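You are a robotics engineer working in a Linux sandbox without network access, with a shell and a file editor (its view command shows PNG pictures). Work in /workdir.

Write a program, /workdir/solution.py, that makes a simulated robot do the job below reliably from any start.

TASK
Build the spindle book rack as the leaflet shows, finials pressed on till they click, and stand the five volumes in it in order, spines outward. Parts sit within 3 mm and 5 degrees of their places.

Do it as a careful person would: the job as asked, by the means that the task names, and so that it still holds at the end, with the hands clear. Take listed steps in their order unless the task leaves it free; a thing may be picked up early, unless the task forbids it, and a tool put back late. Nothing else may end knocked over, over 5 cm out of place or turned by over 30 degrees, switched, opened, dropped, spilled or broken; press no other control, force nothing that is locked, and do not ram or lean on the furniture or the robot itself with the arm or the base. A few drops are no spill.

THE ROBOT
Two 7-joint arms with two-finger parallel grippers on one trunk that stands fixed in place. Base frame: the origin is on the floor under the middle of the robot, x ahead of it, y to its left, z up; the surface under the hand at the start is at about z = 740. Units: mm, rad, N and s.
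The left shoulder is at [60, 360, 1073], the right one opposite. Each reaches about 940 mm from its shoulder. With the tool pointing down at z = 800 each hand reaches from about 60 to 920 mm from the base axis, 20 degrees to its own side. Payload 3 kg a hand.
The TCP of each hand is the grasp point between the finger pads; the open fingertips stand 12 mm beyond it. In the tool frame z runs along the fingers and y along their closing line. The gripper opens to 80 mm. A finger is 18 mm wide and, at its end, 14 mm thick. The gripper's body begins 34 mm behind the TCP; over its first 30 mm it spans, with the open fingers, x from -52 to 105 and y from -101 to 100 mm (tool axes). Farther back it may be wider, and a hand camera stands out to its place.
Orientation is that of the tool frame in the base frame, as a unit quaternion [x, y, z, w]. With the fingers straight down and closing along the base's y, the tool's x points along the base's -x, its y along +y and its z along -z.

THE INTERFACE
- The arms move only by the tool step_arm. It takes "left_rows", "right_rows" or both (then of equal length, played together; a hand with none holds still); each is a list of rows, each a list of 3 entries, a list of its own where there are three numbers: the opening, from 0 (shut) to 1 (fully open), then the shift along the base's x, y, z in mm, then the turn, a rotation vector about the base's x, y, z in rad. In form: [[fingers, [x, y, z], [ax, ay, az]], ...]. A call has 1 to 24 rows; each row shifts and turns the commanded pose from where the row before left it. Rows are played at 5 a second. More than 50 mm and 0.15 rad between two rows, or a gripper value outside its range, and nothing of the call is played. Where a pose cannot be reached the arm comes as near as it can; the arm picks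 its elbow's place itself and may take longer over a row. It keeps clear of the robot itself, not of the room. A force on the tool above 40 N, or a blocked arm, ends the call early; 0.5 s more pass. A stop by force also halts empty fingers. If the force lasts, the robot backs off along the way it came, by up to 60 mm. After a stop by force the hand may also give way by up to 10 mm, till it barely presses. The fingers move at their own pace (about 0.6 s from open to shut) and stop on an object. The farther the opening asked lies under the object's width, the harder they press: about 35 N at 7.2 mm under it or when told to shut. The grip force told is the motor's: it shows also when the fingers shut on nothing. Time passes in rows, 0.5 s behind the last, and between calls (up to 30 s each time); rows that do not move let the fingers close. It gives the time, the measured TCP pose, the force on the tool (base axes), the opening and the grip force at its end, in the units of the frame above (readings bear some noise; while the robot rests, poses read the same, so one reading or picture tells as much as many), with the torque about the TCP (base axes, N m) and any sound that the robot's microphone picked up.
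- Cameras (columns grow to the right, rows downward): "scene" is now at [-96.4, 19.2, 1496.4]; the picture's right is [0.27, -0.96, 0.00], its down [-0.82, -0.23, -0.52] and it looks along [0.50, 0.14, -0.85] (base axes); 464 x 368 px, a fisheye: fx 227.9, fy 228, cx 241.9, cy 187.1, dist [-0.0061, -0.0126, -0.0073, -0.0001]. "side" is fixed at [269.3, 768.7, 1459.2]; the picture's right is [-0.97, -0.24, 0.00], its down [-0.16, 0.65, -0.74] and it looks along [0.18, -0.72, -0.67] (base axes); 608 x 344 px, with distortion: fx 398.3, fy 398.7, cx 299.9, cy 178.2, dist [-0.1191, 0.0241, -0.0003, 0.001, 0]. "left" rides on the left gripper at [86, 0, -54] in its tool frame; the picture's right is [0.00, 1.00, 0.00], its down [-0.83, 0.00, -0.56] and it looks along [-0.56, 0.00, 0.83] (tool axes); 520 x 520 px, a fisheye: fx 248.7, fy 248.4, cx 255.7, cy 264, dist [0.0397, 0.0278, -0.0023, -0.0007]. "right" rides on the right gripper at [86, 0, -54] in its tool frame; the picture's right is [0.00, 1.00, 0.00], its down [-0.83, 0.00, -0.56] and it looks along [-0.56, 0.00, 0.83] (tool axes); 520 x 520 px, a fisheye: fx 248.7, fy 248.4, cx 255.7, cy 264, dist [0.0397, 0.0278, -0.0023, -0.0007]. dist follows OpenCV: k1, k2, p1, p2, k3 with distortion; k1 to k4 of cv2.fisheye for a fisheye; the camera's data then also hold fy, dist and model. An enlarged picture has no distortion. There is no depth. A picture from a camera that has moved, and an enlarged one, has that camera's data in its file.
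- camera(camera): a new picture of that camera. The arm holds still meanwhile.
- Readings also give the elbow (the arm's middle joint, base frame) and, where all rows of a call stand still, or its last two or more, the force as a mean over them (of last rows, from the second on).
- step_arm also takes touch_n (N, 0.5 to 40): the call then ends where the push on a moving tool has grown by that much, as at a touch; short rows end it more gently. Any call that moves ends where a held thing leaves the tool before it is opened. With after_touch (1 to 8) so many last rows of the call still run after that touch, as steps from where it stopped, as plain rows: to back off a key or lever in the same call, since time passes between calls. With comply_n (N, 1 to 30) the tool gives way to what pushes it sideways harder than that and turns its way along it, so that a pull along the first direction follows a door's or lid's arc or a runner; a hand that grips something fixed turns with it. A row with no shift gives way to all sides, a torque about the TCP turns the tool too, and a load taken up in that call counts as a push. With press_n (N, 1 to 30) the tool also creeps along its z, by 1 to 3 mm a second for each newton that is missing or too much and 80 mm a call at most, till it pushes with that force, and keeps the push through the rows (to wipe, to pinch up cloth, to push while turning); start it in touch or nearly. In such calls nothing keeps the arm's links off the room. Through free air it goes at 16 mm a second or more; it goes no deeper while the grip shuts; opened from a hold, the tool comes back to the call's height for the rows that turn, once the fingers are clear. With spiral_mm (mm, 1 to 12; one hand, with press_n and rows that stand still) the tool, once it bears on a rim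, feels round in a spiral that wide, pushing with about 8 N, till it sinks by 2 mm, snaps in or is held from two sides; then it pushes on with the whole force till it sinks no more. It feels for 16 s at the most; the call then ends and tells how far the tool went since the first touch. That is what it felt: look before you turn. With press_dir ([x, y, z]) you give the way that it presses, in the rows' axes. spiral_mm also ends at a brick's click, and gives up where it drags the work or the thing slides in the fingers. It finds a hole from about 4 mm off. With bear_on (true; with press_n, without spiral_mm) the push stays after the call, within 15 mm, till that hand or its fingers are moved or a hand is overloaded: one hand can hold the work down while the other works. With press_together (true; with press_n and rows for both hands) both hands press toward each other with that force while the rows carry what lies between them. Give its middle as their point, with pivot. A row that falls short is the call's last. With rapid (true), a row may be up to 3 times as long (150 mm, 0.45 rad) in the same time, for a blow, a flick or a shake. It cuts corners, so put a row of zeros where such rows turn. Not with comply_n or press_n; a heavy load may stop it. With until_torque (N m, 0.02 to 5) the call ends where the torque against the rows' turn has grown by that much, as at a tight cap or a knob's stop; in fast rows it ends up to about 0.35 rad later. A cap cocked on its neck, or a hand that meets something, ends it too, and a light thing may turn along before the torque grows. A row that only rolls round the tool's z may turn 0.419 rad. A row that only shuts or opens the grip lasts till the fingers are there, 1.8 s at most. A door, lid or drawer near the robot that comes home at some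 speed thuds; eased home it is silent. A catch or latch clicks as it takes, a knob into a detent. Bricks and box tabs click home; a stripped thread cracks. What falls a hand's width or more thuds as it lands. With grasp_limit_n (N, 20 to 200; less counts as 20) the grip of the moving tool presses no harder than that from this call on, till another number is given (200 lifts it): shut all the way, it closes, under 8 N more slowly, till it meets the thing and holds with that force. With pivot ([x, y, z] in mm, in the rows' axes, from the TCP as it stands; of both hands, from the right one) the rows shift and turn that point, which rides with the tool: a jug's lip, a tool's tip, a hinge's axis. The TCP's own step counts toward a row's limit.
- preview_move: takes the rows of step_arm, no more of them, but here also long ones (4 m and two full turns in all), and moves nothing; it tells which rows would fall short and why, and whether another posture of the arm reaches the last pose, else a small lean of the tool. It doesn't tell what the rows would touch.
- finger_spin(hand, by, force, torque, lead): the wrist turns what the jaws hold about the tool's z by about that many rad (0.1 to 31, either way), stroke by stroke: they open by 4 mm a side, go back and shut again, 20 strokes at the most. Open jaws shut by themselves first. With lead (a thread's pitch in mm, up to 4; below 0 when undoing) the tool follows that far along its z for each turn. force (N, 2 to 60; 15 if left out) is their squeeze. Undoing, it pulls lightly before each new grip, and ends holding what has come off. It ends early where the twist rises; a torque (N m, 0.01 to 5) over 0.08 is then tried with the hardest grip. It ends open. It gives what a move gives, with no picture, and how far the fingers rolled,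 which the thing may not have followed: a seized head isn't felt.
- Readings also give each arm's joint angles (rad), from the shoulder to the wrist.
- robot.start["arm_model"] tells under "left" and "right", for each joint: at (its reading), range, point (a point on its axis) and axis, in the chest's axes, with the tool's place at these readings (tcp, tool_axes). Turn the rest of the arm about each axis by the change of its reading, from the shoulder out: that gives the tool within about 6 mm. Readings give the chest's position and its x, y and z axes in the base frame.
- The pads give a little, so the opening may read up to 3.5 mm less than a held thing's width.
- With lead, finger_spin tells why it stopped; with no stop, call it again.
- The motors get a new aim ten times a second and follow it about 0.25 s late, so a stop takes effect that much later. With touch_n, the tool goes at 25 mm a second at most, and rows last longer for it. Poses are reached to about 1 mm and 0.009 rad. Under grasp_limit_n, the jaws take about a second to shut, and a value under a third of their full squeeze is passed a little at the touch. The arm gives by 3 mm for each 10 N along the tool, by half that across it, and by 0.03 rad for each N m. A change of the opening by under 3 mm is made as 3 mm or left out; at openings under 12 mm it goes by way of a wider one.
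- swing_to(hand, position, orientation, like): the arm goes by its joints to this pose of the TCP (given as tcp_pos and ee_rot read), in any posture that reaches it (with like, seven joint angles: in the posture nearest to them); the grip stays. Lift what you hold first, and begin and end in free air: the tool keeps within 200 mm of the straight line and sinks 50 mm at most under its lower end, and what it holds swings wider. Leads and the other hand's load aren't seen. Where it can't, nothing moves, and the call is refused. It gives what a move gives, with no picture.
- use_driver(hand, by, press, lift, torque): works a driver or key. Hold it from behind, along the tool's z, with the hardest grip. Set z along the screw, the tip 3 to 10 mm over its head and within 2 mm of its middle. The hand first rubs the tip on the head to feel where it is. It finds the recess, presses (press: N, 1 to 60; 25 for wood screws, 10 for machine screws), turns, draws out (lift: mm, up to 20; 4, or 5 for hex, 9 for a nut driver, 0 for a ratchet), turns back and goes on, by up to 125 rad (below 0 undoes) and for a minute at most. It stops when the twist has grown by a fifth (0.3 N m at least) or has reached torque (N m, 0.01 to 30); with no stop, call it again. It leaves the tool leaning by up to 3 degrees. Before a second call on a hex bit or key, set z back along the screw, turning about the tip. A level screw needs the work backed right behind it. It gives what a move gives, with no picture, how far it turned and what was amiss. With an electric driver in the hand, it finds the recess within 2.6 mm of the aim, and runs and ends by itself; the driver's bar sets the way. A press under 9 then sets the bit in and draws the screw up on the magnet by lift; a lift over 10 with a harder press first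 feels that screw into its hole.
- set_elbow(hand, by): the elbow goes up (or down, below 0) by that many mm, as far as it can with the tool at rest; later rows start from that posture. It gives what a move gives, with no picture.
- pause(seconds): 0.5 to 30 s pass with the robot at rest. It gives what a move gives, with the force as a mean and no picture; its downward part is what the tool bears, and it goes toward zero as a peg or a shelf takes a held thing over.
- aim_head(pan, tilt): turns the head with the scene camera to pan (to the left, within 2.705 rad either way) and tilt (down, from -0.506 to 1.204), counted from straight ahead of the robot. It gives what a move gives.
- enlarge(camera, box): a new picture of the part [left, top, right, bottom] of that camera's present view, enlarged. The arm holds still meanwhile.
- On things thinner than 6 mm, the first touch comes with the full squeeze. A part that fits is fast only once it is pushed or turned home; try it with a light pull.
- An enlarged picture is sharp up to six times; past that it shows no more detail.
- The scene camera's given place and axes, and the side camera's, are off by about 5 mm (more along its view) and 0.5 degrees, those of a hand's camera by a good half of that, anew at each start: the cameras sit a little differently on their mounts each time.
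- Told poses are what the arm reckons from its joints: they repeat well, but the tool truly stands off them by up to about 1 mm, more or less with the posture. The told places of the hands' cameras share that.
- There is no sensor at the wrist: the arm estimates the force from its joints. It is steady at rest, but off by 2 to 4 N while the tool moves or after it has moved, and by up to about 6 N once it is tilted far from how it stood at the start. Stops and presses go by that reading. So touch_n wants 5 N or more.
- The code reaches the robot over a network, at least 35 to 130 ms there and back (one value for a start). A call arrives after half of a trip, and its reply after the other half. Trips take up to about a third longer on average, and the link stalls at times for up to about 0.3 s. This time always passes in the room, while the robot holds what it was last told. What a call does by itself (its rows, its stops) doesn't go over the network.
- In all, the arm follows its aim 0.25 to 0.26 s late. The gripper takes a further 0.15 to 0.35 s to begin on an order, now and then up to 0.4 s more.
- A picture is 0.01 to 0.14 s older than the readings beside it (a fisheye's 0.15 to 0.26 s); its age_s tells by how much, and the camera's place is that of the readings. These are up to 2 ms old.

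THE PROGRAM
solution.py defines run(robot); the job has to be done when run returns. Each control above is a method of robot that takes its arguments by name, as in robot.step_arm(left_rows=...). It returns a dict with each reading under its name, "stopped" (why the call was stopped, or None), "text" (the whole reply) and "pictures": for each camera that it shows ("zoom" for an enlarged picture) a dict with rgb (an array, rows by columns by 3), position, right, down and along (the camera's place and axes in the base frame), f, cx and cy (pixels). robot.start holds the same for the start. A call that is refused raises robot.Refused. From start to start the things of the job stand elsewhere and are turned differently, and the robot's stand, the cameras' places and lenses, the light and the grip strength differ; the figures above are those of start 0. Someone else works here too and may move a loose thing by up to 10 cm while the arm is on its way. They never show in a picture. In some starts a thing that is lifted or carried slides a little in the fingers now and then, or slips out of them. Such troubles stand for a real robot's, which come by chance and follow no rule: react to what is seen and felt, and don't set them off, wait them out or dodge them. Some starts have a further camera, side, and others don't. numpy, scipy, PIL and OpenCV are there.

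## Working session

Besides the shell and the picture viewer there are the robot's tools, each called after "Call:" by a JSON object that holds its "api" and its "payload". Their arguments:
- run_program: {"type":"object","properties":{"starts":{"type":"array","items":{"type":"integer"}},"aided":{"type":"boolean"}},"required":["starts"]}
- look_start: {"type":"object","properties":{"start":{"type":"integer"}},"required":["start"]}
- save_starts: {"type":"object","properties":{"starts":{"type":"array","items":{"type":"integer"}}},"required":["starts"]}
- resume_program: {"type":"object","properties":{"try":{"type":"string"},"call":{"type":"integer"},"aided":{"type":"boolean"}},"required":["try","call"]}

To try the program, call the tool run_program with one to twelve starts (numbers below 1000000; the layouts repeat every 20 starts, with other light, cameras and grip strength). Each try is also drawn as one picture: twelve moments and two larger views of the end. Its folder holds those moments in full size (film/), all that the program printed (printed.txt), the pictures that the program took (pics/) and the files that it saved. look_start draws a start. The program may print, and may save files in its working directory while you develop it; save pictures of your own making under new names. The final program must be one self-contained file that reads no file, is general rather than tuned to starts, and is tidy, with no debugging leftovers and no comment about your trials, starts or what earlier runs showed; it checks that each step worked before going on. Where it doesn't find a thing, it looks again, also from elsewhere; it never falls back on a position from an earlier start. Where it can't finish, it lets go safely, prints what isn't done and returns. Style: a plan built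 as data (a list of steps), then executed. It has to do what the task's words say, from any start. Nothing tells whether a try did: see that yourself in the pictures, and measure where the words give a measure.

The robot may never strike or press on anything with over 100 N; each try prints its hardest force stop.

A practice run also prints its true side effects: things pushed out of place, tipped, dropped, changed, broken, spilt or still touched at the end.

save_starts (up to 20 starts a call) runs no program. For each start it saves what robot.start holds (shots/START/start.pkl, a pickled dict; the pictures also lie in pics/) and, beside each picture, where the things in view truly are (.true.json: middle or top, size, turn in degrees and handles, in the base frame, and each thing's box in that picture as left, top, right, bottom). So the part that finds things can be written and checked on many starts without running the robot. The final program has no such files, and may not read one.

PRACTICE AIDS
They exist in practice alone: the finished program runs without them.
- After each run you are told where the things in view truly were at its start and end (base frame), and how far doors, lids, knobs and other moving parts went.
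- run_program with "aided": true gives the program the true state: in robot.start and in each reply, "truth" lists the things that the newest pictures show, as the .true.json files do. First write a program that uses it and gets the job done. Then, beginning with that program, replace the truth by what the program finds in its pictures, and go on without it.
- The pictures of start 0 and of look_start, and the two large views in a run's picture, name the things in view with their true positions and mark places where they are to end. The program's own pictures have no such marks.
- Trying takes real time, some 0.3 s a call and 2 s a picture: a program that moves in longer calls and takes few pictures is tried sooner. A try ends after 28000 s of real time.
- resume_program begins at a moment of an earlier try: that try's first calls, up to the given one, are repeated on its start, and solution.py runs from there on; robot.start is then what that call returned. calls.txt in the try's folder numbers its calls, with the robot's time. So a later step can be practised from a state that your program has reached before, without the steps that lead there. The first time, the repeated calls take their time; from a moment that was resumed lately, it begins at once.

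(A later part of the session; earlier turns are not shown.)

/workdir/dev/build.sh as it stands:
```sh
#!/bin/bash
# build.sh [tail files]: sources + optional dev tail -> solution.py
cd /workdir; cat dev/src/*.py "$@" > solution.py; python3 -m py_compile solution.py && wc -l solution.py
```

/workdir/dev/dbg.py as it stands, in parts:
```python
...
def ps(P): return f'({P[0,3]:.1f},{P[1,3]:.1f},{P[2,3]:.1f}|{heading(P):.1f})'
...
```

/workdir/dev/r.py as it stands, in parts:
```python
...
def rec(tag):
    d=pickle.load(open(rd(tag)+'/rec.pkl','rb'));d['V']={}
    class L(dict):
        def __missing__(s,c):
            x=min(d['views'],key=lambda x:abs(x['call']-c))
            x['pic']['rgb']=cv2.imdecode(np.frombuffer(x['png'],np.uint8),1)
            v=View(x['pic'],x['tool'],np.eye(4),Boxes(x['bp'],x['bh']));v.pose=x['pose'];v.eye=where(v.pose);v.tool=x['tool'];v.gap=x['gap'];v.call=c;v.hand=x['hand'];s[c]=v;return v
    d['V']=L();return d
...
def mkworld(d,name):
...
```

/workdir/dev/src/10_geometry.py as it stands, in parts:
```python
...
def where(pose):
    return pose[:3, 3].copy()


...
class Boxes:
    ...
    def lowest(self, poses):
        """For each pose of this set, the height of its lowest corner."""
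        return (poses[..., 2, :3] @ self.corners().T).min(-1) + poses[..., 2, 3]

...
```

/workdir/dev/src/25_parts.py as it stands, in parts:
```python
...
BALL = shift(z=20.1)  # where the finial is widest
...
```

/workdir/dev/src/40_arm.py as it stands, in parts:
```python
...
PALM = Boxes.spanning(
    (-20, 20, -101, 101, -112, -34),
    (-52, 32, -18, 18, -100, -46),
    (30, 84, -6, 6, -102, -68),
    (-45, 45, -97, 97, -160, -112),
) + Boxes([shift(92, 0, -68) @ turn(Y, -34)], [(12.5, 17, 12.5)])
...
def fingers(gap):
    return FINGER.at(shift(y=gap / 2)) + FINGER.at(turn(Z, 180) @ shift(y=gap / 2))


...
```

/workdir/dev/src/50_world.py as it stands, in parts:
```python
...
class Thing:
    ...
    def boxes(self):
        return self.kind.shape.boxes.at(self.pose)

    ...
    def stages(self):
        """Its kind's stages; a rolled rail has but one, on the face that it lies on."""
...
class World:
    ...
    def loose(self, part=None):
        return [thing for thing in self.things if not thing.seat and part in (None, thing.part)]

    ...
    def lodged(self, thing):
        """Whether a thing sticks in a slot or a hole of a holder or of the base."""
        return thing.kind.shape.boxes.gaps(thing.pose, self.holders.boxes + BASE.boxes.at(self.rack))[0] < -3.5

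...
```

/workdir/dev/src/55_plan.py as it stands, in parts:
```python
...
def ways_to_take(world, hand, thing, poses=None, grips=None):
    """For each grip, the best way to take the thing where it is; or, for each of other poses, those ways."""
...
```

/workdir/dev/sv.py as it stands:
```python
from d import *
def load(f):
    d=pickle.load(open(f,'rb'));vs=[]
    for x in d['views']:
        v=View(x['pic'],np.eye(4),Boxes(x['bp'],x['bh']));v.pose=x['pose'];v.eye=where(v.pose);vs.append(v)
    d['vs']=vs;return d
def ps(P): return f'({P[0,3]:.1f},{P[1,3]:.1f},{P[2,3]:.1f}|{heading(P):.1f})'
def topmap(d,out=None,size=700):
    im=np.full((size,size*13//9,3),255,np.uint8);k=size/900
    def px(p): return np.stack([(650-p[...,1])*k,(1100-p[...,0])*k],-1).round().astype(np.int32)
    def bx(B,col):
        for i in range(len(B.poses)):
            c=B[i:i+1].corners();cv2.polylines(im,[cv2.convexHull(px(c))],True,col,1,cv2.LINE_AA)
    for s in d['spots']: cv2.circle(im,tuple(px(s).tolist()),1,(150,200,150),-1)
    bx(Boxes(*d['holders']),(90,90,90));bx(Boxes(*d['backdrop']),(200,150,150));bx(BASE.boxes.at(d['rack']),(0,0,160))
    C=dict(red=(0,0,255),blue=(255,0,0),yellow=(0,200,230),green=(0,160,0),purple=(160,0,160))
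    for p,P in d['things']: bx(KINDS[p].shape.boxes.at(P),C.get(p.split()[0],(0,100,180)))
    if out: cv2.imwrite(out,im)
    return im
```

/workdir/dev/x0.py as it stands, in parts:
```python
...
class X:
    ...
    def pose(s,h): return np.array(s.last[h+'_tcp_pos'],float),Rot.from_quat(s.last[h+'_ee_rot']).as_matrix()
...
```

```bash
cd /workdir; cat dev/src/52_survey.py; cat dev/t1.py; cat dev/r.py
```

```text
# ---------------------------------------------------------------- finding things

HALF_TURNS = (np.eye(4), shift(0, -16) @ turn(Z, 180), turn(Z, 180))  # the base looks much alike after these
WHOLE_TABLE = np.array([(200, -700), (950, 620)])


def around(pose, reach):
    return where(pose)[:2] + np.array([[-reach], [reach]])


def find_rack(world, views, region, doubt=1.0):
    """The rack, as far as it is built, in that region; doubt is how far the cameras' places may be off."""
    shape = world.rack_shape()
    spread = (3 * doubt, 3 * doubt, doubt, 0, 0, 1.5)
    poses = [match.pose @ turned for match in scan(shape, views, *region, count=3) for turned in HALF_TURNS]
    poses += [] if world.rack is None else [world.rack]
    found = best(fit(shape, pose, views, spread, world.screens(rack=False)) for pose in poses)
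    return Match(flat(*where(found.pose)[:2], TABLE, heading(found.pose)), found.support)


def calibrate_camera(hand, rack, base_views, finger_views):
    """Finds where the hand's camera truly sits, from how it shows the finger pads, and the base as the wrist rolls."""
    mount = hand.mount

    def pads(error):
        return [(view, PADS[side], inverse(error @ mount) @ shift(y=side * gap / 2), Boxes())
                for view, gap in finger_views for side in (-1, 1)]

    def staging(unknowns):
        change, base = nudge(unknowns[:6]) @ error, rack @ flat(*unknowns[6:])
        return pads(change) + [(view, BASE, inverse(view.tool @ change @ mount) @ base, view.blinds)
                               for view in base_views]

    error = shift(*adjust(lambda unknowns: pads(shift(*unknowns)), np.full(3, 3.5))[0])
    base_views[0].set_mount(error @ mount)
    rack = best(fit(BASE, rack @ turned, base_views[:1], (5, 5, 1.5, 0, 0, 1.5)) for turned in HALF_TURNS).pose
    for doubt in (1.0, 0.4):
        unknowns, support = adjust(staging, doubt * np.r_[[0.7] * 3, [0.006] * 3, 1.5, 1.5, 0.7, 0.4])
        error, rack = nudge(unknowns[:6]) @ error, rack @ flat(*unknowns[6:])
    hand.mount = error @ mount
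    return Match(flat(*where(rack)[:2], TABLE, heading(rack)), support)


def find_backdrop(world, views):
    """The leaflet behind the rack and the wall behind the leaflet."""
    x, y, _ = where(world.rack)
    leaflet = best(fit(LEAFLET, shift(x + dx, y + dy, TABLE), views[:2], (12, 12, 0, 0, 0, 1), world.screens())
                   for dx in range(70, 260, 30) for dy in range(-120, 121, 30))
    leaflet = fit(LEAFLET, leaflet.pose, views, (4, 4, 0.5, 0, 0, 1), world.screens())
    if leaflet.support < SEEN:
        raise Trouble("the leaflet is not to be seen")
    wall = fit(WALL, leaflet.pose, views, (1.5, 0, 0, 0, 0, 0), world.screens())
    world.leaflet, world.backdrop = leaflet.pose, LEAFLET.boxes.at(leaflet.pose) + WALL.boxes.at(wall.pose)


def find_holder(world, views, name):
    """Adds a holder to the world, and gives the poses of the parts in it."""
    holder, part, places = HOLDERS[name]
    shape = sum((part.at(place) for place in places), holder)
    found = best(fit(shape, match.pose, views, (3, 3, 0, 0, 0, 2), world.screens())
                 for match in scan(shape, views, *WHOLE_TABLE, 360 if name == "volume" else 180, 3))
    if found.support < 0.4:
        raise Trouble(f"the {name}s are not to be seen")
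    world.holders += holder.at(found.pose)
    world.places[name] = [found.pose @ place for place in places]
    return world.places[name]


def tint(views, points, screens):
    """The redness and yellowness at each of the points, by the views that show it; not a number if none does."""
    shown = np.array([view.shows(points, screens) for view in views])[..., None]
    total = (shown * [view.colour(points)[:, 1:] for view in views]).sum(0)
    return total / np.where(shown.any(0), shown.sum(0), np.nan)


def name_volumes(world, views, poses, table):
    """Tells the volumes at these poses apart by the colours of their covers."""
    screens = sum((BOOK.cores.at(pose) for pose in poses), world.screens())
    cover = np.array([(x, y, z) for x in (-12, 12) for y in range(-40, 41, 20) for z in range(90, 136, 15)]
                     + [(x, -50, z) for x in (-8, 8) for z in range(90, 136, 15)])
    tints = np.array([np.nanmedian(tint(views, apply(pose, cover), screens), 0) for pose in poses])
    likeness = unit(tints - table + (0.07, 0.15)) @ np.array(list(COVERS.values()))[:, 1:].T
    order = max(itertools.permutations(COVERS), key=lambda order: sum(
        likeness[k, list(COVERS).index(colour)] for k, colour in enumerate(order)))
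    return [Thing(colour + " volume", pose) for colour, pose in zip(order, poses)]


def seam(pose, views, screens):
    """How plainly the fine line shows that parts the lap of a short rail at this pose from its body."""
    points = apply(pose, [[(x, y, 14) for y in range(-6, 7)] for x in np.arange(43.5, 50.6, 0.25)])
    profiles = [view.colour(points)[..., 0].mean(1) for view in views if view.shows(points[::7, ::4], screens).all()]
    return sum(max(0.0, (np.minimum(p[:-16], p[16:]) - p[8:-8]).max()) for p in profiles) / max(len(profiles), 1)


def match_resting(shape, pose, views, screens):
    """The best fit of a shape that rests about there. A lying finial may point any way."""
    middle = shift(*shape.boxes.at(pose).middle())
    yaws = range(0, 360, 30) if shape is FINIAL and pose[2, 2] < 0.7 else [0]
    rests = [turn(Z, yaw) @ inverse(middle) @ pose for yaw in yaws]
    spread = (3, 3, 0, 0, 0, 10) if shape is FINIAL else (3, 3, 0.5 * views[0].enlarged, 0, 0, 2)
    return best(Match(match.pose @ rest, match.support)
                for rest in rests for match in [fit(shape.at(rest), middle, views, spread, screens)])


def match_short_rail(pose, views, screens):
    """The best fit of a short rail that lies about there, one way round or the other."""
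    found = [match_resting(SHORT_RAIL, pose @ turn(Z, yaw), views, screens) for yaw in (0, 180)]
    return max(found, key=lambda match: match.support + 3 * seam(match.pose, views, screens))


def match_finial(pose, views, screens):
    """The best fit of a finial that lies within a finger's width of there."""
    region = around(shift(*FINIAL.boxes.at(pose).middle()), 14)
    found = scan(FINIAL.at(ON_ITS_SIDE), views, *region, count=2, foot=pose[2, 3] - ON_ITS_SIDE[2, 3], cell=1.5)
    starts = [pose] + [match.pose @ ON_ITS_SIDE for match in found]
    return best(match_resting(FINIAL, start, views, screens) for start in starts)


def match_fallen(shape, pose, views, screens, doubt=1.0):
    """The best fit of a shape that lies about like that, be it level or not."""
    middle = shift(*shape.boxes.middle())
    spread = np.multiply(doubt, (4, 4, 4, 6, 6, 0 if shape.turned else 6))
    found = fit(shape.at(inverse(middle)), pose @ middle, views, spread, screens)
    return Match(found.pose @ inverse(middle), found.support)


def laid(shape, pose):
    """How a shape that leans like that will lie once nothing but the table bears it."""
    middle = shift(*apply(pose, shape.boxes.middle()))
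    poses = np.array([middle @ frame(rotation=spin(np.arccos(min(up[2], 1)) * unit(np.cross(up, Z))))
                      @ inverse(middle) @ pose for up in np.r_[pose[:3, :3].T, -pose[:3, :3].T] if up[2] > 0.5])
    heights = shape.boxes.lowest(poses) - TABLE
    return shift(z=-heights.max()) @ poses[heights.argmax()]


def levelled(shape, pose):
    """The pose of a flat-sided shape, set squarely on the table if it is nearly so."""
    level, middle = laid(shape, pose), shape.boxes.middle()
    near = angle(level, pose) < 6.8 and length(apply(level, middle) - apply(pose, middle)) < 3
    return level if near and not shape.turned else pose


def find_leaning(world, views, thing):
    """Takes note if a thing that stands in a holder was knocked askew there."""
    shape, screens = thing.kind.shape, world.screens(thing)
    steady = fit(shape, thing.pose, views, (1, 1, 1, 0.5, 0.5, 0.5), screens)
    askew = best(fit(shape, thing.pose @ turn(Y, lean), views, (2, 2, 1, 2, 5, 2), screens) for lean in (0, -12, 12))
    if askew.support > max(SEEN, steady.support + 0.08):
        thing.pose = askew.pose


def find_fallen(world, views, kind, region):
    """The likeliest ways in which a part of this kind lies in the region, on whatever there is and however it leans."""
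    shape, starts = kind.shape, []
    for lean, roll, level in itertools.product(kind.leans, kind.rolls, (0, 8, 16, 25, 34, 48, 62, 78, 94)):
        rest = turn(Y, lean) @ turn(X, roll) @ shift(*-shape.boxes.middle())
        rest = shift(z=-shape.boxes.lowest(rest)) @ rest
        period = 360 if lean or roll else kind.period
        starts += [Match(match.pose @ rest, match.support)
                   for match in scan(shape.at(rest), views, *region, period, 4, TABLE + level)]
    starts = [start for start in ranked(starts)
              if world.holds_up(shape.boxes, start, 8) and not world.knows(kind, start.pose)]
    found = []
    for match in ranked(match_fallen(shape, start.pose, views, world.screens()) for start in starts[:40]):
        new = not world.knows(kind, match.pose) and all(distance(match.pose, other.pose) > 12 for other in found)
        if new and world.holds_up(shape.boxes, match, 5):
            found.append(match)
    return found


def find_loose(world, views, part):
    """Looks for the missing parts of this kind on the free table."""
    kind, found = KINDS[part], []
    period = 360 if kind.shape is FINIAL else 180
    for match in scan(kind.shape.at(kind.rest), views, *WHOLE_TABLE, period, world.missing(part) + 5):
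        if match.support > 0.25 and kind.shape.boxes.gaps(match.pose @ kind.rest, world.obstacles())[0] > -6:
            close = match_resting(kind.shape, match.pose @ kind.rest, views, world.screens())
            found.append(Match(close.pose, (2 * close.support + match.support) / 3))
    for match in ranked(found):
        free = kind.shape.boxes.gaps(match.pose, world.obstacles())[0] > -4
        if free and match.support > SEEN and world.missing(part):
            world.add(part, match.pose)


def find_missing(world, views):
    """Looks for the parts that are not accounted for, in the holders and on the table."""
    for part, kind in KINDS.items():
        for place in world.places.get(part.split()[-1], ()):
            if world.missing(part) and all(distance(thing.pose, place) > 10 for thing in world.things):
                found = match_resting(kind.shape, place, views, world.screens())
                if found.support > SEEN:
                    world.add(part, found.pose)
        if world.missing(part):
            find_loose(world, views, part)


def table_tint(world, views):
    """The table's own redness and yellowness, as it shows before the rack."""
    points = where(world.rack) + [(x, y, 0) for x in range(-220, -90, 12) for y in range(-300, 100, 12)]
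    return np.nanmedian(tint(views, points, world.screens()), 0)


def find_spots(world, views, table):
    """A grid of places where the table top goes on for a good way all round."""
    grid = np.moveaxis(np.mgrid[200:950:15, -700:400:15], 0, -1).astype(float)
    points = np.c_[grid.reshape(-1, 2), np.full(grid[..., 0].size, TABLE)]
    wooden = tint(views, points, world.screens())[:, 1] > table[1] - 0.07
    top = (wooden | (world.obstacles().distances(points).min(1) < 20)).reshape(grid.shape[:2]).astype(np.uint8)
    top = cv2.erode(cv2.morphologyEx(top, cv2.MORPH_CLOSE, np.ones((3, 3))), np.ones((7, 7)), borderValue=0)
    world.spots = grid[::2, ::2][top[::2, ::2] > 0]


from r import *
import sys
def case(run,state,calls,lostpos,remove,reach=110,part='divider',seat=None):
    d=rec(run);W,H=mkworld(d,state);views=[d['V'][c] for c in calls]
    for p in remove:W.things.remove(min(W.loose(part),key=lambda t:length(where(t.pose)[:2]-p)))
    for t in W.loose():
        if W.lodged(t) and length(t.boxes.middle()[:2]-lostpos)<120:
            sh,sc=t.kind.shape,W.screens(t);s=fit(sh,t.pose,views,(1,1,1,.5,.5,.5),sc);a=best(fit(sh,t.pose@turn(Y,l),views,(2,2,1,2,5,2),sc) for l in(0,-12,12))
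            print(' known',t.part,ps(t.pose),f'{s.support:.2f} {a.support:.2f} t{np.degrees(np.arccos(a.pose[2,2])):.0f}');find_leaning(W,views,t)
    F=find_fallen(W,views,KINDS[part],around(shift(*lostpos),reach))
    for m in F[:4]:print(' found',ps(m.pose),f's{m.support:.2f} t{np.degrees(np.arccos(m.pose[2,2])):.0f}')
    W.add(part,F[0].pose);return W,H
def ways(W,H,seat,part='divider'):
    for c in (2,.5,-1):
        for h in H:h.clearance=c
        for t in W.loose(part):print(c,ps(t.pose),'direct',round(direct_way(W,H,t,seat).cost,1),'take',take_costs(W,H,t,[t.pose]).round(1),'lodged',W.lodged(t),'push',round(way_to_push(W,H,t).cost,1) if not W.lodged(t) or t.pose[2,2]<.5 else '-')
if __name__=='__main__':
    W,H=case('062_start346','divider 2',(261,265,269,273),(533.7,-54.7),[(541,-248)]);ways(W,H,SEATS[1])
    W,H=case('062_start343','divider 2',(278,283,287,291),(521,-156),[(521,-156)],150);ways(W,H,SEATS[1])
from sv import *
import os
def rd(tag):
    g=sorted(glob.glob(f'/workdir/runs/{tag}*'));return g[-1]
def rec(tag):
    d=pickle.load(open(rd(tag)+'/rec.pkl','rb'));d['V']={}
    class L(dict):
        def __missing__(s,c):
            x=min(d['views'],key=lambda x:abs(x['call']-c))
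            x['pic']['rgb']=cv2.imdecode(np.frombuffer(x['png'],np.uint8),1)
            v=View(x['pic'],x['tool'],np.eye(4),Boxes(x['bp'],x['bh']));v.pose=x['pose'];v.eye=where(v.pose);v.tool=x['tool'];v.gap=x['gap'];v.call=c;v.hand=x['hand'];s[c]=v;return v
    d['V']=L();return d
def overlay(d,c,gain=1.4,dots=True):
    im=np.clip(d['V'][c].lens['rgb'][:,:,::-1]*float(gain),0,255).astype(np.uint8).copy();k=0
    for call,who,s,pts,known in d['fits']:
        if call==c:
            col=[(0,255,0),(255,0,255),(0,255,255)][k%3];k+=1
            if dots:
                for p,kn in zip(pts,known): cv2.circle(im,tuple((p*8).round().astype(int).tolist()),8,col if kn else(255,255,0),-1,cv2.LINE_AA,3)
            cv2.putText(im,f'{who} {s:.2f}',(4,16+16*k),0,.5,col)
    cv2.putText(im,f'#{c}',(4,16),0,.55,(255,255,255),2);return im
def mkworld(d,name):
    s=[s for n,s in d['states'] if n==name][-1] if isinstance(name,str) else d['states'][name][1]
    class R:start=d['start']
    W=World();hands=[Hand(R,'right'),Hand(R,'left')]
    W.rack=s['rack'];W.leaflet=s['leaflet'];W.spots=s['spots'];W.backdrop=Boxes(*s['backdrop']);W.__dict__.update(s['extra'])
    W.holders=Shape(Boxes(*s['holders'][0]),s['hedges'],cores=Boxes(*s['holders'][1]))
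    W.things=[Thing(p,P,None if k is None else SEATS[k]) for p,P,k in s['things']]
    for h,x in zip(hands,s['hands']): h.mount=x.get('mount',h.mount)
    return W,hands
def wmap(W,size=500): return topmap(dict(spots=W.spots,holders=(W.holders.boxes.poses,W.holders.boxes.halves),backdrop=(W.backdrop.poses,W.backdrop.halves),rack=W.rack,things=[(t.part,t.pose) for t in W.things]),size=size)
if __name__=='__main__':
    ims=[]
    for a in sys.argv[1:]:
        if '_' in a: d=rec(a)
        elif a.startswith('map'): ims.append(cv2.resize(wmap(mkworld(d,int(a[3:] or -1))[0],720),(520,360),interpolation=cv2.INTER_AREA))
        elif a.endswith('n'): ims.append(overlay(d,int(a[:-1]),dots=False))
        else: ims.append(overlay(d,int(a)))
    mont(ims,'/workdir/tmp/o.png',min(len(ims),3))
```

```bash
cd /workdir; dev/build.sh; cat dev/f.sh; ls -d runs/067*; cat > tmp/a.py <<'E'
from r import *
d=rec('067_start370')
print([ (k,n) for k,(n,s) in enumerate(d['states'])][-30:])
W,H=mkworld(d,-1)
for t in W.loose('finial'):
    print(ps(t.pose), t.pose[:3,2].round(2), where(t.pose@BALL).round(1), W.lodged(t))
    for c in (2,.5,-1):
        for h in H:h.clearance=c
        for h in H:
            ws=ways_to_take(W,h,t,grips=[g for _,gs in t.stages() for g in gs])
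            ws=sorted([w for w in ws if w.cost<np.inf],key=lambda w:w.cost)[:4]
            print(c,h.name,[(round(w.cost,1),w.grip.width,round((PALM+fingers(w.grip.width+9)).lowest(w.tool),1)) for w in ws])
print(W.holders.boxes.poses[:,:3,3], W.holders.boxes.halves)
E
dev/py tmp/a.py; grep -n "" runs/067_start370*/printed.txt | tail -70 | cut -c1-200
```

```text
2423 solution.py
f () 
{ 
    awk -v a="$2" -v b="$3" '{if(match($0,/[#@][0-9]+/)){n=substr($0,RSTART+1,RLENGTH-1)+0}} n>=a&&n<=b' runs/$1/log.txt | grep -vE 'lift_elbow|swing_back|watch_rack|-> True  $' | sed 's/; the commanded.*//; s/stopped in row/row/; s/, /,/g' | cut -c1-${4:-130}
}
runs/067_start360
runs/067_start361
runs/067_start362
runs/067_start363
runs/067_start364
runs/067_start365
runs/067_start366
runs/067_start367
runs/067_start368
runs/067_start369
runs/067_start370
runs/067_start371
[(0, 'room'), (1, 'divider 1'), (2, 'divider 2'), (3, 'divider 3'), (4, 'divider 4'), (5, 'back left spindle'), (6, 'back right spindle'), (7, 'front left spindle'), (8, 'front right spindle'), (9, 'back rail'), (10, 'left rail'), (11, 'right rail'), (12, 'back left finial'), (13, 'back right finial'), (14, 'front left finial'), (15, 'front right finial'), (16, 'end')]
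(675.3,-208.3,759.0|179.7) [-1.    0.01  0.05] [ 655.2 -208.2  760.1] True
2 right []
2 left []
0.5 right []
0.5 left []
-1 right [(np.float64(9.9), 20, np.float64(752.5)), (np.float64(10.7), 20, np.float64(752.5)), (np.float64(10.7), 20, np.float64(752.5)), (np.float64(11.4), 20, np.float64(752.5))]
-1 left []
[[ 684.39 -185.02  746.75]
 [ 794.35 -185.32  748.75]
 [ 695.71  315.02  747.5 ]] [[ 94.7   55.7    6.75]
 [ 95.    21.7    8.75]
 [ 87.8  126.9    7.5 ]]
1:front right finial un_path>.Trouble: the fingers met something on their way to the finial
2:off: volume 1:[-250.0, 73.3, -28.0]t0 volume 2:[-180.9, -55.5, -28.0]t0 volume 3:[-262.5, 77.9, -28.0]t0 volume 4:[-235.9, 82.5, -28.0]t0 4 clicks 3 317 MB
```

```bash
cd /workdir; tail -25 runs/067_start370/log.txt | cut -c1-220; cat dev/t_main.py | head -80; tail -8 runs/067_start370/calls.txt | cut -c1-200
```

```text
  File "solution.py", line 2482, in g
    try: r=f(*a,**k)
           ~^^^^^^^^
  File "solution.py", line 1999, in grasp
    hand.give_up(tool, f"the fingers met something on their way to the {thing.part}", 3)
    ~~~~~~~~~~~~^^^^^^^^^^^^^^^^^^^^^^^^^^^^^^^^^^^^^^^^^^^^^^^^^^^^^^^^^^^^^^^^^^^^^^^^
  File "solution.py", line 959, in give_up
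    raise Trouble(reason)
<run_path>.Trouble: the fingers met something on their way to the finial

FINAL divider 1 [-0.8, 0.8, 0.0] 0
FINAL divider 2 [0.1, 0.6, 0.0] 0
FINAL divider 3 [0.1, -0.7, 0.0] 0
FINAL divider 4 [-0.1, 0.1, 0.0] 0
FINAL back left spindle [0.3, 1.1, 0.0] 0
FINAL back right spindle [0.8, 0.3, 0.0] 0
FINAL front left spindle [0.1, 0.8, 0.0] 0
FINAL front right spindle [0.7, -0.0, 0.0] 0
FINAL back rail [0.1, 0.1, 0.0] 0
FINAL left rail [-0.8, 0.9, 0.0] 0
FINAL right rail [0.7, 0.2, 0.0] 0
FINAL volume 1 [-250.0, 73.3, -28.0] 0
FINAL volume 2 [-180.9, -55.5, -28.0] 0
FINAL volume 3 [-262.5, 77.9, -28.0] 0
FINAL volume 4 [-235.9, 82.5, -28.0] 0

# ---- dev main
import base64,zlib
def dump_state(job):
    W=job.world
    return dict(call=NC[0],rack=W.rack,leaflet=W.leaflet,things=[(t.part,t.pose,SEATS.index(t.seat) if t.seat else None) for t in W.things],spots=W.spots,
      holders=[(b.poses,b.halves) for b in (W.holders.boxes,W.holders.cores)],hedges=W.holders.edges,backdrop=(W.backdrop.poses,W.backdrop.halves),
      hands=[dict(mount=h.mount,width=h.width,opening=h.opening,held=h.held,load=W.things.index(h.load) if h.load else None) for h in job.hands],
      extra={k:v for k,v in W.__dict__.items() if k not in('rack','leaflet','things','spots','holders','backdrop','lost')})
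def slim(st):
    st={k:v for k,v in st.items() if k not in('text','truth')};st['pictures']={k:{**p,'rgb':np.zeros_like(p['rgb'])} for k,p in st['pictures'].items()};return st
def restore(job,s):
    W=job.world;W.rack=s['rack'];W.leaflet=s['leaflet'];W.spots=s['spots'];W.backdrop=Boxes(*s['backdrop']);W.__dict__.update(s['extra'])
    W.holders=Shape(Boxes(*s['holders'][0]),s['hedges'],cores=Boxes(*s['holders'][1]))
    W.things=[Thing(p,P,None if k is None else SEATS[k]) for p,P,k in s['things']]
    for h,d in zip(job.hands,s['hands']):
        h.width=d.get('width',0);h.mount,h.opening,h.held=d['mount'],d['opening'],d['held'];h.load=None if d['load'] is None else W.things[d['load']]
    NC[0]=s['call']
def short(a):
    if isinstance(a,(Hand,Seat)):return a.name
    if isinstance(a,Thing):return a.part+ps(a.pose)
    if isinstance(a,Way):
        if a.hand is None:return 'NOWAY'
        _,yaw,lean=a.hand.kinematics.split(a.tool);return f'Way[{a.hand.name} c{a.cost:.1f} {where(a.tool).round().tolist()} yaw{yaw:.0f} lean{np.degrees(lean).round().tolist()[:2]} rel{a.release}]'
    if isinstance(a,np.ndarray) and a.shape==(4,4):return ps(a)
    if isinstance(a,Match):return f'M{ps(a.pose)} s{a.support:.2f}'
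    if isinstance(a,(float,np.floating)):return f'{a:.2f}'
    if isinstance(a,(int,str,bool,np.bool_)) or a is None:return str(a)
    if isinstance(a,tuple):return '('+','.join(map(short,a))+')'
    if isinstance(a,list) and a and isinstance(a[0],Match):return ' '.join(short(m)+f't{np.degrees(np.arccos(m.pose[2,2])):.0f}' for m in a[:3])
    return '.'
DEPTH=[0];VS=[];FITS=[];STATES=[]
def trace(owner,name,after=None):
    f=getattr(owner,name) if owner else globals()[name]
    def g(*a,**k):
        log(' '*DEPTH[0]+f'#{NC[0]} {name}',*[short(x) for x in a if short(x)!='.']);DEPTH[0]+=1;t=time.process_time()
        try: r=f(*a,**k)
        except Trouble as e: log(' '*DEPTH[0]+f'!! {e}');raise
        finally: DEPTH[0]-=1
        t=time.process_time()-t
        if r is not None or after: log(' '*DEPTH[0]+f' ->',short(r),after(r,*a) if after else '',f'({t:.0f}s)' if t>3 and not owner else '')
        return r
    setattr(owner,name,g) if owner else globals().__setitem__(name,g)
def instrument():
    _look=Hand.look
    def look(self,points=None):
        v=_look(self,points);VS.append(dict(pic={**v.lens,'rgb':None},pose=v.pose,bp=v.blinds.poses,bh=v.blinds.halves,call=v.call,tool=v.tool,gap=self.gap,hand=self.name,png=cv2.imencode('.jpg',v.lens['rgb'],[1,97])[1].tobytes()));return v
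    Hand.look=look
    _play=Hand.play
    def play(self,poses,**o):
        a0=self.angles
        try:r=_play(self,poses,**o)
        except Trouble as e:
            if 'reach' in str(e):
                t=self.reply['text'];log(f'   #{NC[0]} UNREACHED',self.name,ps(self.pose),'->',ps(poses[-1]),'q0',[round(float(x),2) for x in a0],'q',[round(float(x),2) for x in self.angles],'plan',[round(float(x),2) for x in self.posture()],t[t.find('out of reach')-60:][:260].replace('\n',' '))
            raise
        if poses and not r and (distance(self.pose,poses[-1])>4 or angle(self.pose,poses[-1])>2.5) and not o:
            log(f'   #{NC[0]} OFF',self.name,d6(poses[-1],self.pose),'q',[round(float(x),2) for x in self.angles],'plan',[round(float(x),2) for x in self.kinematics.solve(poses[-1])[0][0]],self.reply['text'][:150].replace('\n',' '))
        return r
    Hand.play=play
    _re=Hand.reaches;LAST=[None]
    def reaches(self,*legs):
        every=sum(map(len,legs))//(25-len(legs))+1;some=poses=[p for l in legs for p in l[::-every][::-1]];t=self.robot.preview_move(**self.rows(some))['text']
        if 'fall short' in t and LAST[0]!=NC[0]-1:log(f'   #{NC[0]} SHORT',self.name,ps(self.pose),'->',ps(poses[-1]),'q',[round(float(x),2) for x in self.angles],'plan',[round(float(x),2) for x in self.posture()],len(some),t[:330].replace('\n',' '))
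        if 'fall short' in t:LAST[0]=NC[0]
        return 'fall short' not in t
    Hand.reaches=reaches
    def wrapq(n):
        f=getattr(Hand,n)
        def g(self):
            a=self.angles;P=self.pose;f(self);log(f'   #{NC[0]} {n}',self.name,ps(P),'q',a.round(1).tolist()[:3],'->',self.angles.round(1).tolist()[:3],'plan',self.posture().round(1).tolist()[:3],f'{distance(P,self.pose):.1f}')
        setattr(Hand,n,g)
    wrapq('lift_elbow');wrapq('swing_back')
    _vi=View.__init__
    def vi(self,*a):_vi(self,*a);self.call=NC[0]
    View.__init__=vi
    _fit=fit;_best=best
    def fit2(shape,pose,views,spread,screens=Boxes()):
        m=_fit(shape,pose,views,spread,screens);m.rec=(shape,pose,views,screens)
        if sys._getframe(1).f_code.co_name not in('<genexpr>','<listcomp>','measure_load','refit','match_fallen','match_resting','find_leaning'): note(m,sys._getframe(1).f_code.co_name)
970 1519.0 s preview_move
971 1522.4 s step_arm
972 1527.3 s step_arm
973 1528.5 s pause
974 1528.6 s enlarge
975 1530.0 s step_arm
976 1532.0 s step_arm
977 1532.1 s camera
```

```bash
cd /workdir; grep -n -iE "trouble|cramped|stopp" runs/067_start367/log.txt | grep -v "touch" | cut -c1-200 | head -20; echo; grep -n -iE "trouble|cramped|stopp" runs/067_start371/log.txt | grep -v "touch" | cut -c1-200 | head -20
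```

```text
466:   #821 step_arm {} STOP stopped in row 7 (left hand): the held thing left the tool; the commanded pose is now the measured one SOUND thud heard: thud
467:stopped in row 7 (left hand)
```

```bash
cd /workdir; cat dev/t_go.py; sed -n 80,140p dev/t_main.py | cut -c1-260; grep -n -E '!!' runs/067_start367/log.txt | cut -c1-160; echo; grep -n -E '!!|40 N' runs/067_start371/log.txt | cut -c1-160
```

```text
def run(robot):
    job=begin(robot);t=time.time()
    steps=[('survey',Job.survey),('room',Job.make_room)]+[(s.name,Job.build_up_to,s) for s in SEATS]+[('withdraw',Job.withdraw)]
    try:
        for name,*f in steps:
            if name==globals().get('UNTIL'):break
            if globals().get('FROM') and name!=FROM and not STATES: continue
            mark(job,name);job.attempt(*f)
    except Exception: log(traceback.format_exc());print(name,traceback.format_exc().split('\n')[-2][-70:])
    finish(job);verdict(job)
        if sys._getframe(1).f_code.co_name not in('<genexpr>','<listcomp>','measure_load','refit','match_fallen','match_resting','find_leaning'): note(m,sys._getframe(1).f_code.co_name)
        return m
    def best2(ms):
        m=_best(ms)
        if hasattr(m,'rec'):note(m,sys._getframe(1).f_code.co_name)
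        return m
    def note(m,who):
        shape,pose,views,screens=m.rec
        if len(views)<3 or who in('measure_pin','measure_rack','search'): log(' '*DEPTH[0]+f'{who[-7:]} @{views[-1].call} s{m.support:.2f}',d6(pose,m.pose))
        v=views[-1];e=moved(shape.outline(apply(inverse(m.pose),v.eye)),m.pose);e=e[v.covers(e[:,0])&~(v.blinds+screens).hide(e[:,0],v.eye)]
        FITS.append((v.call,who,m.support,v.project(e[:,0]).astype(np.float32),e[:,5].any(1)))
    _mr=match_resting
    def match_resting2(shape,pose,views,screens):
        m=_mr(shape,pose,views,screens);m.rec=(shape,pose,views,screens);note(m,'resting');return m
    globals()['match_resting']=match_resting2
    _mf=match_fallen
    def match_fallen2(shape,pose,views,screens,*a):
        m=_mf(shape,pose,views,screens,*a);m.rec=(shape,pose,views,screens);return m
    globals()['match_fallen']=match_fallen2
    _rf=refit
    def refit2(shape,pose,views,spread,starts,screens=Boxes()):
        m=_rf(shape,pose,views,spread,starts,screens)
        if sys._getframe(1).f_code.co_name not in('measure_part','measure_finial'):m.rec=(shape,pose,views,screens);note(m,'inspect')
        return m
    globals()['refit']=refit2
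    globals()['fit']=fit2;globals()['best']=best2
    def tdiff(name,shape,P):
        c=(shape.boxes.at(P).corners().max(0)+shape.boxes.at(P).corners().min(0))/2
        ts=[t for t in TRUTH[0] or [] if t['name']==name]
        if not ts:return ''
        t=min(ts,key=lambda t:length(t['centre']-c))
        return f"T{(t['centre']-c).round(1).tolist()} y{wrap(t['yaw']-heading(P),90):.0f} t{t['tilt']}"
    def after(owner,name,g):
        f=getattr(owner,name)
        def h(*a,**k):
            r=f(*a,**k);x=g(*a)
            if x:LOG.seek(LOG.tell()-1);log('',x)
            return r
        setattr(owner,name,h)
    _cc=calibrate_camera
    def cc(hand,rack,bv,fv):
        m0=hand.mount;r=_cc(hand,rack,bv,fv);o=[]
        for v in bv:
            v.set_mount(hand.mount);f=_fit(BASE,r.pose,[v],(2,2,.6,0,0,.8));o.append(f"{(where(f.pose)-where(r.pose)).round(1).tolist()}s{f.support:.2f}")
        log('CAL',hand.name,f's{r.support:.2f}',d6(np.eye(4),hand.mount@inverse(m0)),*o,tdiff('rack base',BASE,r.pose));return r
    globals()['calibrate_camera']=cc
    _ml=Hand.measure_load
    def ml(h,v):
        old=h.held;_ml(h,v);shape=h.load.kind.shape
        m=_fit(shape,h.load_pose(),[v],(.01,)*6);m.rec=(shape,h.pose@old,[v],Boxes());note(m,'load')
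    Hand.measure_load=ml
    after(Hand,'measure_load',lambda h,*a:tdiff(h.load.part,h.load.kind.shape,h.load_pose()))
    after(Job,'measure_rack',lambda j,*a:tdiff('rack base',BASE,j.world.rack))
    after(Job,'inspect',lambda j,h,seat:tdiff(seat.part,KINDS[seat.part].shape,j.world.rack@seat.pose))
    for n in TRACED:
        if hasattr(Job,n):trace(Job,n,(lambda r,job,hand,*a:f'F{hand.reply[hand.name+"_contact_force"]} gap{hand.gap}') if n in('insert','shelve','push_on') else (lambda r,job,th,way,*a:f'gap{way.hand.gap}') if n=='grasp' else None)
        elif n in globals():trace(None,n)
TRACED='press shelve set_down push_on survey draw_rack make_room install relocate grasp bring aim insert inspect watch_rack roomy_pose detour press_home recover search find_fallen look_round check slide push roll right dig_out'.split()
def begin(robot):
    instrument();spy=Spy(robot);R=globals().get('RESUME')
    if R:
46:  !! the rack is not where it was
47: !! the rack is not where it was
423:  !! the right hand finds no free way
424: !! the right hand finds no free way
533:  !! the right arm does not reach that far
534: !! the right arm does not reach that far

236:  !! the jaws missed the long rail
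237: !! the jaws missed the long rail
468:  !! the finial slipped out of the jaws
469: !! the finial slipped out of the jaws
490:   #894 step_arm {'touch_n': 8} STOP stopped in row 5 (left hand): the force on the tool passed its limit at 40 N (the readings are from after the stop); th
```

```bash
cd /workdir; sed -n 412,430p runs/067_start367/log.txt | cut -c1-330; echo ...; sed -n 522,545p runs/067_start367/log.txt | cut -c1-420; echo; sed -n 228,250p runs/067_start371/log.txt | cut -c1-200; echo ...; sed -n 470,496p runs/067_start371/log.txt | cut -c1-200
```

```text
  ure_pin @711 s0.68 d[-0.0, -0.1, -0.3] r[0.0, 0.0, 0.0]
 #711 push_on left Way[left c7.2 [450.0, 169.0, 866.0] yaw-151 lean[0.0, -45.0] rel0]
   #714 step_arm {'touch_n': 28} STOP None SOUND snap heard: snap
  -> True F[1.8, -1.6, 24.8] gap18.0 
   #716 OFF left d[3.9, -1.1, 7.3] r[0.0, 0.0, 0.0] q [0.09, 0.28, 0.16, 2.23, 0.49, 1.28, -2.68] plan [0.23, 0.27, 0.01, 2.21, 0.52, 1.32, -2.7] time_s: 1117.7 left_tcp_pos: [447.8, 170.7, 893.1] left_ee_rot: [0.895, 0.232, -0.369, 0.099] left_contact_force: [3.4, -0.8, 0.4] left_ft_torque: [0.
 #716 inspect left front left finial
  re_rack @718 s0.67 d[0.6, -0.6, -0.7] r[0.0, 0.0, 0.6] T[-1.2, -0.1, 1.5] y-1 t0
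  inspect @718 s0.76 d[0.6, -0.8, -0.1] r[0.1, -0.1, 0.0]
  -> (0.6,-0.8,-0.1|-0.0)  
#718 install front right finial
 #718 grasp finial(316.9,-98.0,749.0|-156.5) Way[right c12.4 [298.0, -106.0, 756.0] yaw204 lean[-0.0, 42.0] rel0.0]
  !! the right hand finds no free way
 !! the right hand finds no free way
#722 recover 0
 #727 watch_rack right
  re_rack @729 s0.66 d[0.9, -1.3, 0.1] r[0.0, 0.0, -0.7] T[0.0, 0.8, 0.7] y-0 t0
  -> True  
#729 install front right finial
 #729 detour finial(316.9,-98.0,749.0|-156.5) front right finial
...
  re_rack @875 s0.60 d[0.1, -0.1, -0.0] r[0.0, 0.0, -0.0] T[-0.7, 0.7, 0.8] y0 t0
 #875 shelve right Way[right c1.9 [491.0, 103.0, 911.0] yaw-1 lean[-0.0, -0.0] rel1]
  -> True F[-0.1, -2.0, -2.4] gap23.9 
 #881 inspect right volume 2
  re_rack @883 s0.56 d[0.1, 0.0, -0.2] r[0.0, 0.0, 0.1] T[-0.7, 0.8, 0.9] y-0 t0
  inspect @883 s0.84 d[-1.5, 0.4, 0.3] r[0.0, -0.2, -0.2] T[0.2, 1.5, 0.2] y-0 t0
  -> (-1.5,0.4,0.3|-0.2)  
#883 install volume 3
 #883 grasp yellow volume(547.3,326.9,746.0|-91.6) Way[left c2.7 [547.0, 327.0, 882.0] yaw-2 lean[0.0, 0.0] rel0.0]
   #885 lift_elbow right (491.5,101.6,950.2|178.9) q [-1.6, -0.5, 2.3] -> [-2.0, -0.4, 2.8] plan [0.8, 0.4, 0.0] 0.1
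   #889 UNREACHED right (440.4,-27.3,961.3|168.4) -> (160.0,-720.0,1020.0|105.0) q0 [-2.0, -0.4, 2.79, 1.89, 0.18, 0.87, 0.72] q [-0.76, 0.94, 1.62, 2.27, -1.04, 1.2, 1.62] plan [0.72, 0.02, 0.0, 2.35, 0.01, 0.75, 0.91] 0003], [0.0001, -0.0003, 1.0]] head pan, tilt: [0.124, 0.747]
  !! the right arm does not reach that far
 !! the right arm does not reach that far
#889 recover 0
   #892 lift_elbow right (440.0,-27.3,961.6|168.4) q [-0.8, 0.9, 1.6] -> [-0.6, 0.1, 1.4] plan [0.7, 0.0, 0.0] 0.1
   #895 swing_back right (439.9,-27.4,961.4|168.4) q [-0.6, 0.1, 1.4] -> [0.1, 0.0, 0.6] plan [0.7, 0.0, 0.0] 0.4
 #897 watch_rack right
  re_rack @899 s0.64 d[0.4, -0.5, 0.2] r[0.0, 0.0, -0.2] T[-0.3, 1.2, 0.5] y0 t0
  -> True  
#899 install volume 3
 #899 grasp yellow volume(547.3,326.9,746.0|-91.6) Way[left c2.7 [547.0, 327.0, 882.0] yaw-2 lean[0.0, 0.0] rel0.0]
   #901 lift_elbow right (427.8,64.3,1019.8|-179.8) q [0.2, 0.1, 0.6] -> [0.2, 0.1, 0.6] plan [0.9, 0.1, 0.0] 0.0
   #904 swing_back right (427.8,64.3,1019.8|-179.8) q [0.2, 0.1, 0.6] -> [0.8, 0.1, 0.1] plan [0.9, 0.1, -0.0] 0.5
   #908 lift_elbow right (159.9,-719.2,1019.6|104.5) q [-0.4, -0.7, -0.9] -> [-1.0, -0.5, -0.3] plan [-1.3, -0.5, 0.0] 0.9

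  -> True F[-0.8, -0.2, -1.1] gap7.2 
 #461 inspect right front right spindle
  re_rack @463 s0.63 d[-0.1, 0.1, -0.5] r[0.0, 0.0, 0.0] T[1.1, 0.0, 1.2] y-0 t0
  inspect @463 s0.45 d[-0.2, 0.0, 0.2] r[-0.1, 0.1, -0.0] T[1.0, -0.3, 0.5] y30 t0
  -> (-0.2,0.0,0.2|-0.0)  
#463 install back rail
 #463 grasp long rail(649.9,-459.3,740.8|-14.8) Way[right c9.5 [621.0, -452.0, 756.0] yaw-15 lean[0.0, -15.0] rel0.0]
  resting @469 s0.78 d[-0.4, -0.2, 0.5] r[0.0, 0.0, 0.0]
  !! the jaws missed the long rail
 !! the jaws missed the long rail
#472 recover 0
 #478 watch_rack right
  re_rack @480 s0.66 d[-0.3, -0.4, -0.3] r[0.0, 0.0, -0.3] T[1.5, -0.4, 1.0] y-0 t0
  -> True  
 #480 search long rail(649.5,-459.3,741.4|-14.8) 110
  #497 find_fallen (.,.)
   -> M(609.4,-549.1,739.2|171.7) s0.79t3 M(596.7,-547.7,739.3|171.6) s0.54t5 M(621.9,-551.2,739.0|171.9) s0.51t4  (28s)
  search @514 s0.74 d[-0.4, -0.5, 0.2] r[-2.3, -0.2, 0.0]
#514 install back rail
 #514 grasp long rail(609.9,-548.5,740.0|-8.3) Way[right c9.4 [580.0, -544.0, 756.0] yaw-8 lean[0.0, -15.0] rel0.0]
  resting @520 s0.75 d[-0.0, -0.1, 0.9] r[-0.0, -0.0, -0.0]
  -> None gap17.2 
 #524 bring right back rail
...
#821 recover 0
   #828 lift_elbow left (159.7,719.4,1019.5|-105.0) q [-0.7, -0.6, -0.6] -> [-0.8, -0.5, -0.5] plan [-1.3, -0.5, -0.0] 0.2
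 #831 watch_rack right
  re_rack @833 s0.65 d[1.0, -0.9, -0.3] r[0.0, 0.0, 0.0] T[1.2, 0.3, 1.1] y-0 t0
  -> True  
 #833 search finial(541.7,31.8,904.5|-124.4) 110
   #835 lift_elbow right (663.2,16.9,1019.4|179.7) q [0.2, 0.6, 0.5] -> [0.3, 0.6, 0.4] plan [0.6, 0.6, -0.0] 0.1
   #839 lift_elbow right (160.2,-719.2,1020.3|105.1) q [-0.8, -0.5, -0.5] -> [-0.9, -0.5, -0.4] plan [-1.3, -0.5, 0.0] 0.2
  #856 find_fallen (.,.)
   -> M(587.4,-43.1,747.2|6.1) s0.81t94 M(559.8,-46.4,745.5|4.0) s0.71t78 M(574.4,-43.9,748.4|177.2) s0.40t89  
   #866 lift_elbow right (513.1,-44.2,1009.8|-179.8) q [0.0, 0.1, 0.6] -> [0.0, 0.1, 0.6] plan [0.6, 0.1, 0.0] 0.0
   #869 swing_back right (513.2,-44.2,1009.8|-179.8) q [0.0, 0.1, 0.6] -> [0.5, 0.1, 0.2] plan [0.6, 0.1, 0.0] 1.1
  search @881 s0.77 d[-0.9, -1.1, 1.3] r[1.4, -3.1, -0.0]
#881 install front right finial
 #881 grasp finial(585.9,-42.2,748.0|8.4) Way[left c5.8 [565.0, -44.0, 754.0] yaw-175 lean[-0.0, 51.0] rel0.0]
   #886 lift_elbow right (159.9,-719.6,1020.4|105.2) q [-0.5, -0.6, -0.7] -> [-1.0, -0.5, -0.3] plan [-1.3, -0.5, -0.0] 0.8
  resting @892 s0.81 d[0.0, 0.7, -1.3] r[0.0, 0.0, 0.0]
  resting @892 s0.81 d[0.0, 0.1, 0.8] r[-2.0, 0.0, 0.1]
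  resting @892 s0.33 d[1.3, -2.2, 25.2] r[-173.4, -0.0, 9.1]
  _finial @892 s0.81 d[0.0, 0.7, -1.3] r[0.0, 0.0, 0.0]
   #894 step_arm {'touch_n': 8} STOP stopped in row 5 (left hand): the force on the tool passed its limit at 40 N (the readings are from after the stop); the commanded pose is now the measured one SOU
  -> None gap17.2 
 #896 bring left front right finial
  #900 watch_rack left
   load @902 s0.78 d[0.0, -0.0, -0.0] r[0.0, -0.0, -0.0]
   re_rack @902 s0.70 d[0.2, 1.3, -0.7] r[0.0, 0.0, 0.4] T[-0.1, 0.6, 1.4] y-0 t0
   -> True  
```

```bash
cd /workdir; cat dev/src/40_arm.py
```

```text
# ---------------------------------------------------------------- the arms

PALM = Boxes.spanning(
    (-20, 20, -101, 101, -112, -34),
    (-52, 32, -18, 18, -100, -46),
    (30, 84, -6, 6, -102, -68),
    (-45, 45, -97, 97, -160, -112),
) + Boxes([shift(92, 0, -68) @ turn(Y, -34)], [(12.5, 17, 12.5)])

FINGER = (Boxes.spanning((-9, 9, 0, 14.5, -7, 12), (-10.5, 10.5, 12, 27.5, -34, -23))
          + Boxes([shift(0, 16.4, -18.4) @ turn(X, 38)], [(10, 5.5, 10.2)]))

PARKED_ARM = Boxes.spanning((-80, 80, -80, 80, 700, 1000), (-115, 115, -140, 140, 980, 1170),
                            (-115, 480, -104, 104, 1000, 1550))  # with the room that the robot keeps round its shoulder


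def fingers(gap):
    return FINGER.at(shift(y=gap / 2)) + FINGER.at(turn(Z, 180) @ shift(y=gap / 2))


class Kinematics:
    """The joints of one arm, for finding out beforehand which poses it can take."""

    def __init__(self, model, chest):
        self.zero = np.array(model["at"])
        self.low, self.high = np.array(model["range"]).T
        self.points = np.array(model["point"]) + chest
        self.axes = unit(np.array(model["axis"]))
        self.twists = np.zeros((7, 4, 4))
        self.twists[:, :3, :3] = np.cross(np.eye(3), self.axes[:, None])
        self.twists[:, :3, 3] = np.cross(self.points, self.axes)
        self.tool = frame(np.array(model["tcp"]) + chest,
                          Rotation.from_matrix(np.array(model["tool_axes"]).T).as_matrix())
        self.shoulder = self.points[0]
        self.rest = np.array([0.0, 0.3, 0.0, 1.9, 0.0, 0.94, 0.0])
        self.side = float(np.sign(self.shoulder[1]))
        self.mid_yaw = self.side * np.degrees(self.low[6] + self.high[6]) / 2  # the middle of the wrist's range

    def forward(self, angles):
        """Tool poses, and a point on and the direction of each joint's axis."""
        turns = (angles - self.zero).T[..., None, None]
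        twists = self.twists[:, None]
        joints = np.eye(4) + np.sin(turns) * twists + (1 - np.cos(turns)) * (twists @ twists)
        links = np.stack(list(itertools.accumulate(joints, np.matmul)), 1)
        points = (links[..., :3, :3] @ self.points[..., None])[..., 0] + links[..., :3, 3]
        return links[:, -1] @ self.tool, points, (links[..., :3, :3] @ self.axes[..., None])[..., 0]

    def split(self, poses):
        """Each pose's bearing from the shoulder, its yaw within the wrist's range, and its lean."""
        offset = poses[..., :3, 3] - self.shoulder
        bearing = np.degrees(np.arctan2(offset[..., 1], offset[..., 0]))
        upright = poses[..., :3, :3] @ DOWN[:3, :3].T
        yaw = np.degrees(np.arctan2(upright[..., 1, 0] - upright[..., 0, 1], upright[..., 0, 0] + upright[..., 1, 1]))
        yaw = bearing + self.mid_yaw + wrap(yaw - bearing - self.mid_yaw)
        return bearing, yaw, rotvec(spin(np.multiply.outer(-np.radians(yaw), Z)) @ upright)

    def solve(self, poses):
        """Joint angles with the elbow up, and how far they stay from their limits (under 0: out of reach)."""
        poses = np.reshape(poses, (-1, 4, 4))
        bearing, yaw, _ = self.split(poses)
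        angles = np.tile(self.rest, (len(poses), 1))
        angles[:, 0] = -self.side * np.radians(bearing)
        angles[:, 6] = self.side * np.radians(yaw - bearing)
        weights = np.array([1, 1, 0.35, 1, 1, 1, 1])
        for step in range(30):
            tool, points, axes = self.forward(angles)
            error = np.concatenate([(poses[:, :3, 3] - tool[:, :3, 3]) / 300,
                                    np.cross(tool[:, :3, :3], poses[:, :3, :3], axis=1).sum(2) / 2], 1)
            jacobian = np.concatenate([np.cross(axes, tool[:, None, :3, 3] - points) / 300, axes], 2).swapaxes(1, 2)
            pull = np.zeros_like(angles)
            if step < 20:
                pull[:, 2], pull[:, 4] = -0.4 * angles[:, 2], -0.08 * angles[:, 4]
            weighted = jacobian * weights
            system = weighted @ jacobian.swapaxes(1, 2) + 0.002 * np.eye(6)
            wanted = np.linalg.solve(system, error[..., None] - jacobian @ pull[..., None])
            change = pull + (weighted.swapaxes(1, 2) @ wanted)[..., 0]
            change *= np.minimum(1, 0.4 / np.maximum(np.abs(change).max(1, keepdims=True), 1e-9))
            angles = np.clip(angles + change, self.low, self.high)
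            angles[:, 3] = np.maximum(angles[:, 3], 0.62)
        spare = np.minimum(angles - self.low, self.high - angles)
        spare[:, 3] = np.minimum(spare[:, 3], angles[:, 3] - 0.62)
        spare[:, 6] = np.minimum(spare[:, 6], (175 - np.abs(yaw - bearing - self.mid_yaw)) / 30)
        return angles, np.where(length(error) < 0.005, spare.min(1), -1.0)

    def link_gaps(self, angles, obstacles):
        """The least gap between the arm's links, taken as balls, and the obstacles."""
        tool, points, axes = self.forward(angles)
        elbow, wrist, back = points[:, 3], points[:, 5], -tool[:, :3, 2]
        balls = [(tool[:, :3, 3] + 185 * back, 52), (tool[:, :3, 3] + 225 * back, 52), (wrist, 62),
                 (wrist + 60 * axes[:, 5], 55), (wrist - 60 * axes[:, 5], 55)]
        balls += [(wrist + share * (elbow - wrist), 85) for share in (0.25, 0.5, 0.75, 1.0)]
        return np.min([obstacles.distances(centre).min(1, initial=999) - radius for centre, radius in balls], 0)

    def between(self, start, goal, step=25.0):
        """Poses from start (left out) to goal. The wrist goes straight but for a bend round the shoulder."""
        wrist = shift(z=-207)
        _, yaws, leans = self.split(np.array([start, goal]))
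        if np.ptp(yaws) > 335:  # they lie to either side of the end of the range
            yaws[1] = yaws[0] + wrap(yaws[1] - yaws[0])
        points = np.linspace(where(start @ wrist), where(goal @ wrist), 100) - self.shoulder
        radii = length(points[:, :2])
        points[:, :2] *= np.maximum(1, min(370, radii[0], radii[-1]) / radii)[:, None]
        walked = np.cumsum(length(np.diff(points, axis=0, prepend=points[:1])) + 1e-6)
        yawing, leaning = np.radians(yaws[1] - yaws[0]), length(leans[1] - leans[0])
        count = int(max(walked[-1] + 230 * leaning, 280 * np.hypot(yawing, leaning)) / step) + 1
        return [flat(*[np.interp(share * walked[-1], walked, values) for values in (points + self.shoulder).T],
                     yaws[0] + share * (yaws[1] - yaws[0]))
                @ frame(rotation=spin(leans[0] + share * (leans[1] - leans[0]))) @ DOWN @ inverse(wrist)
                for share in np.arange(1, count + 1) / count]
```

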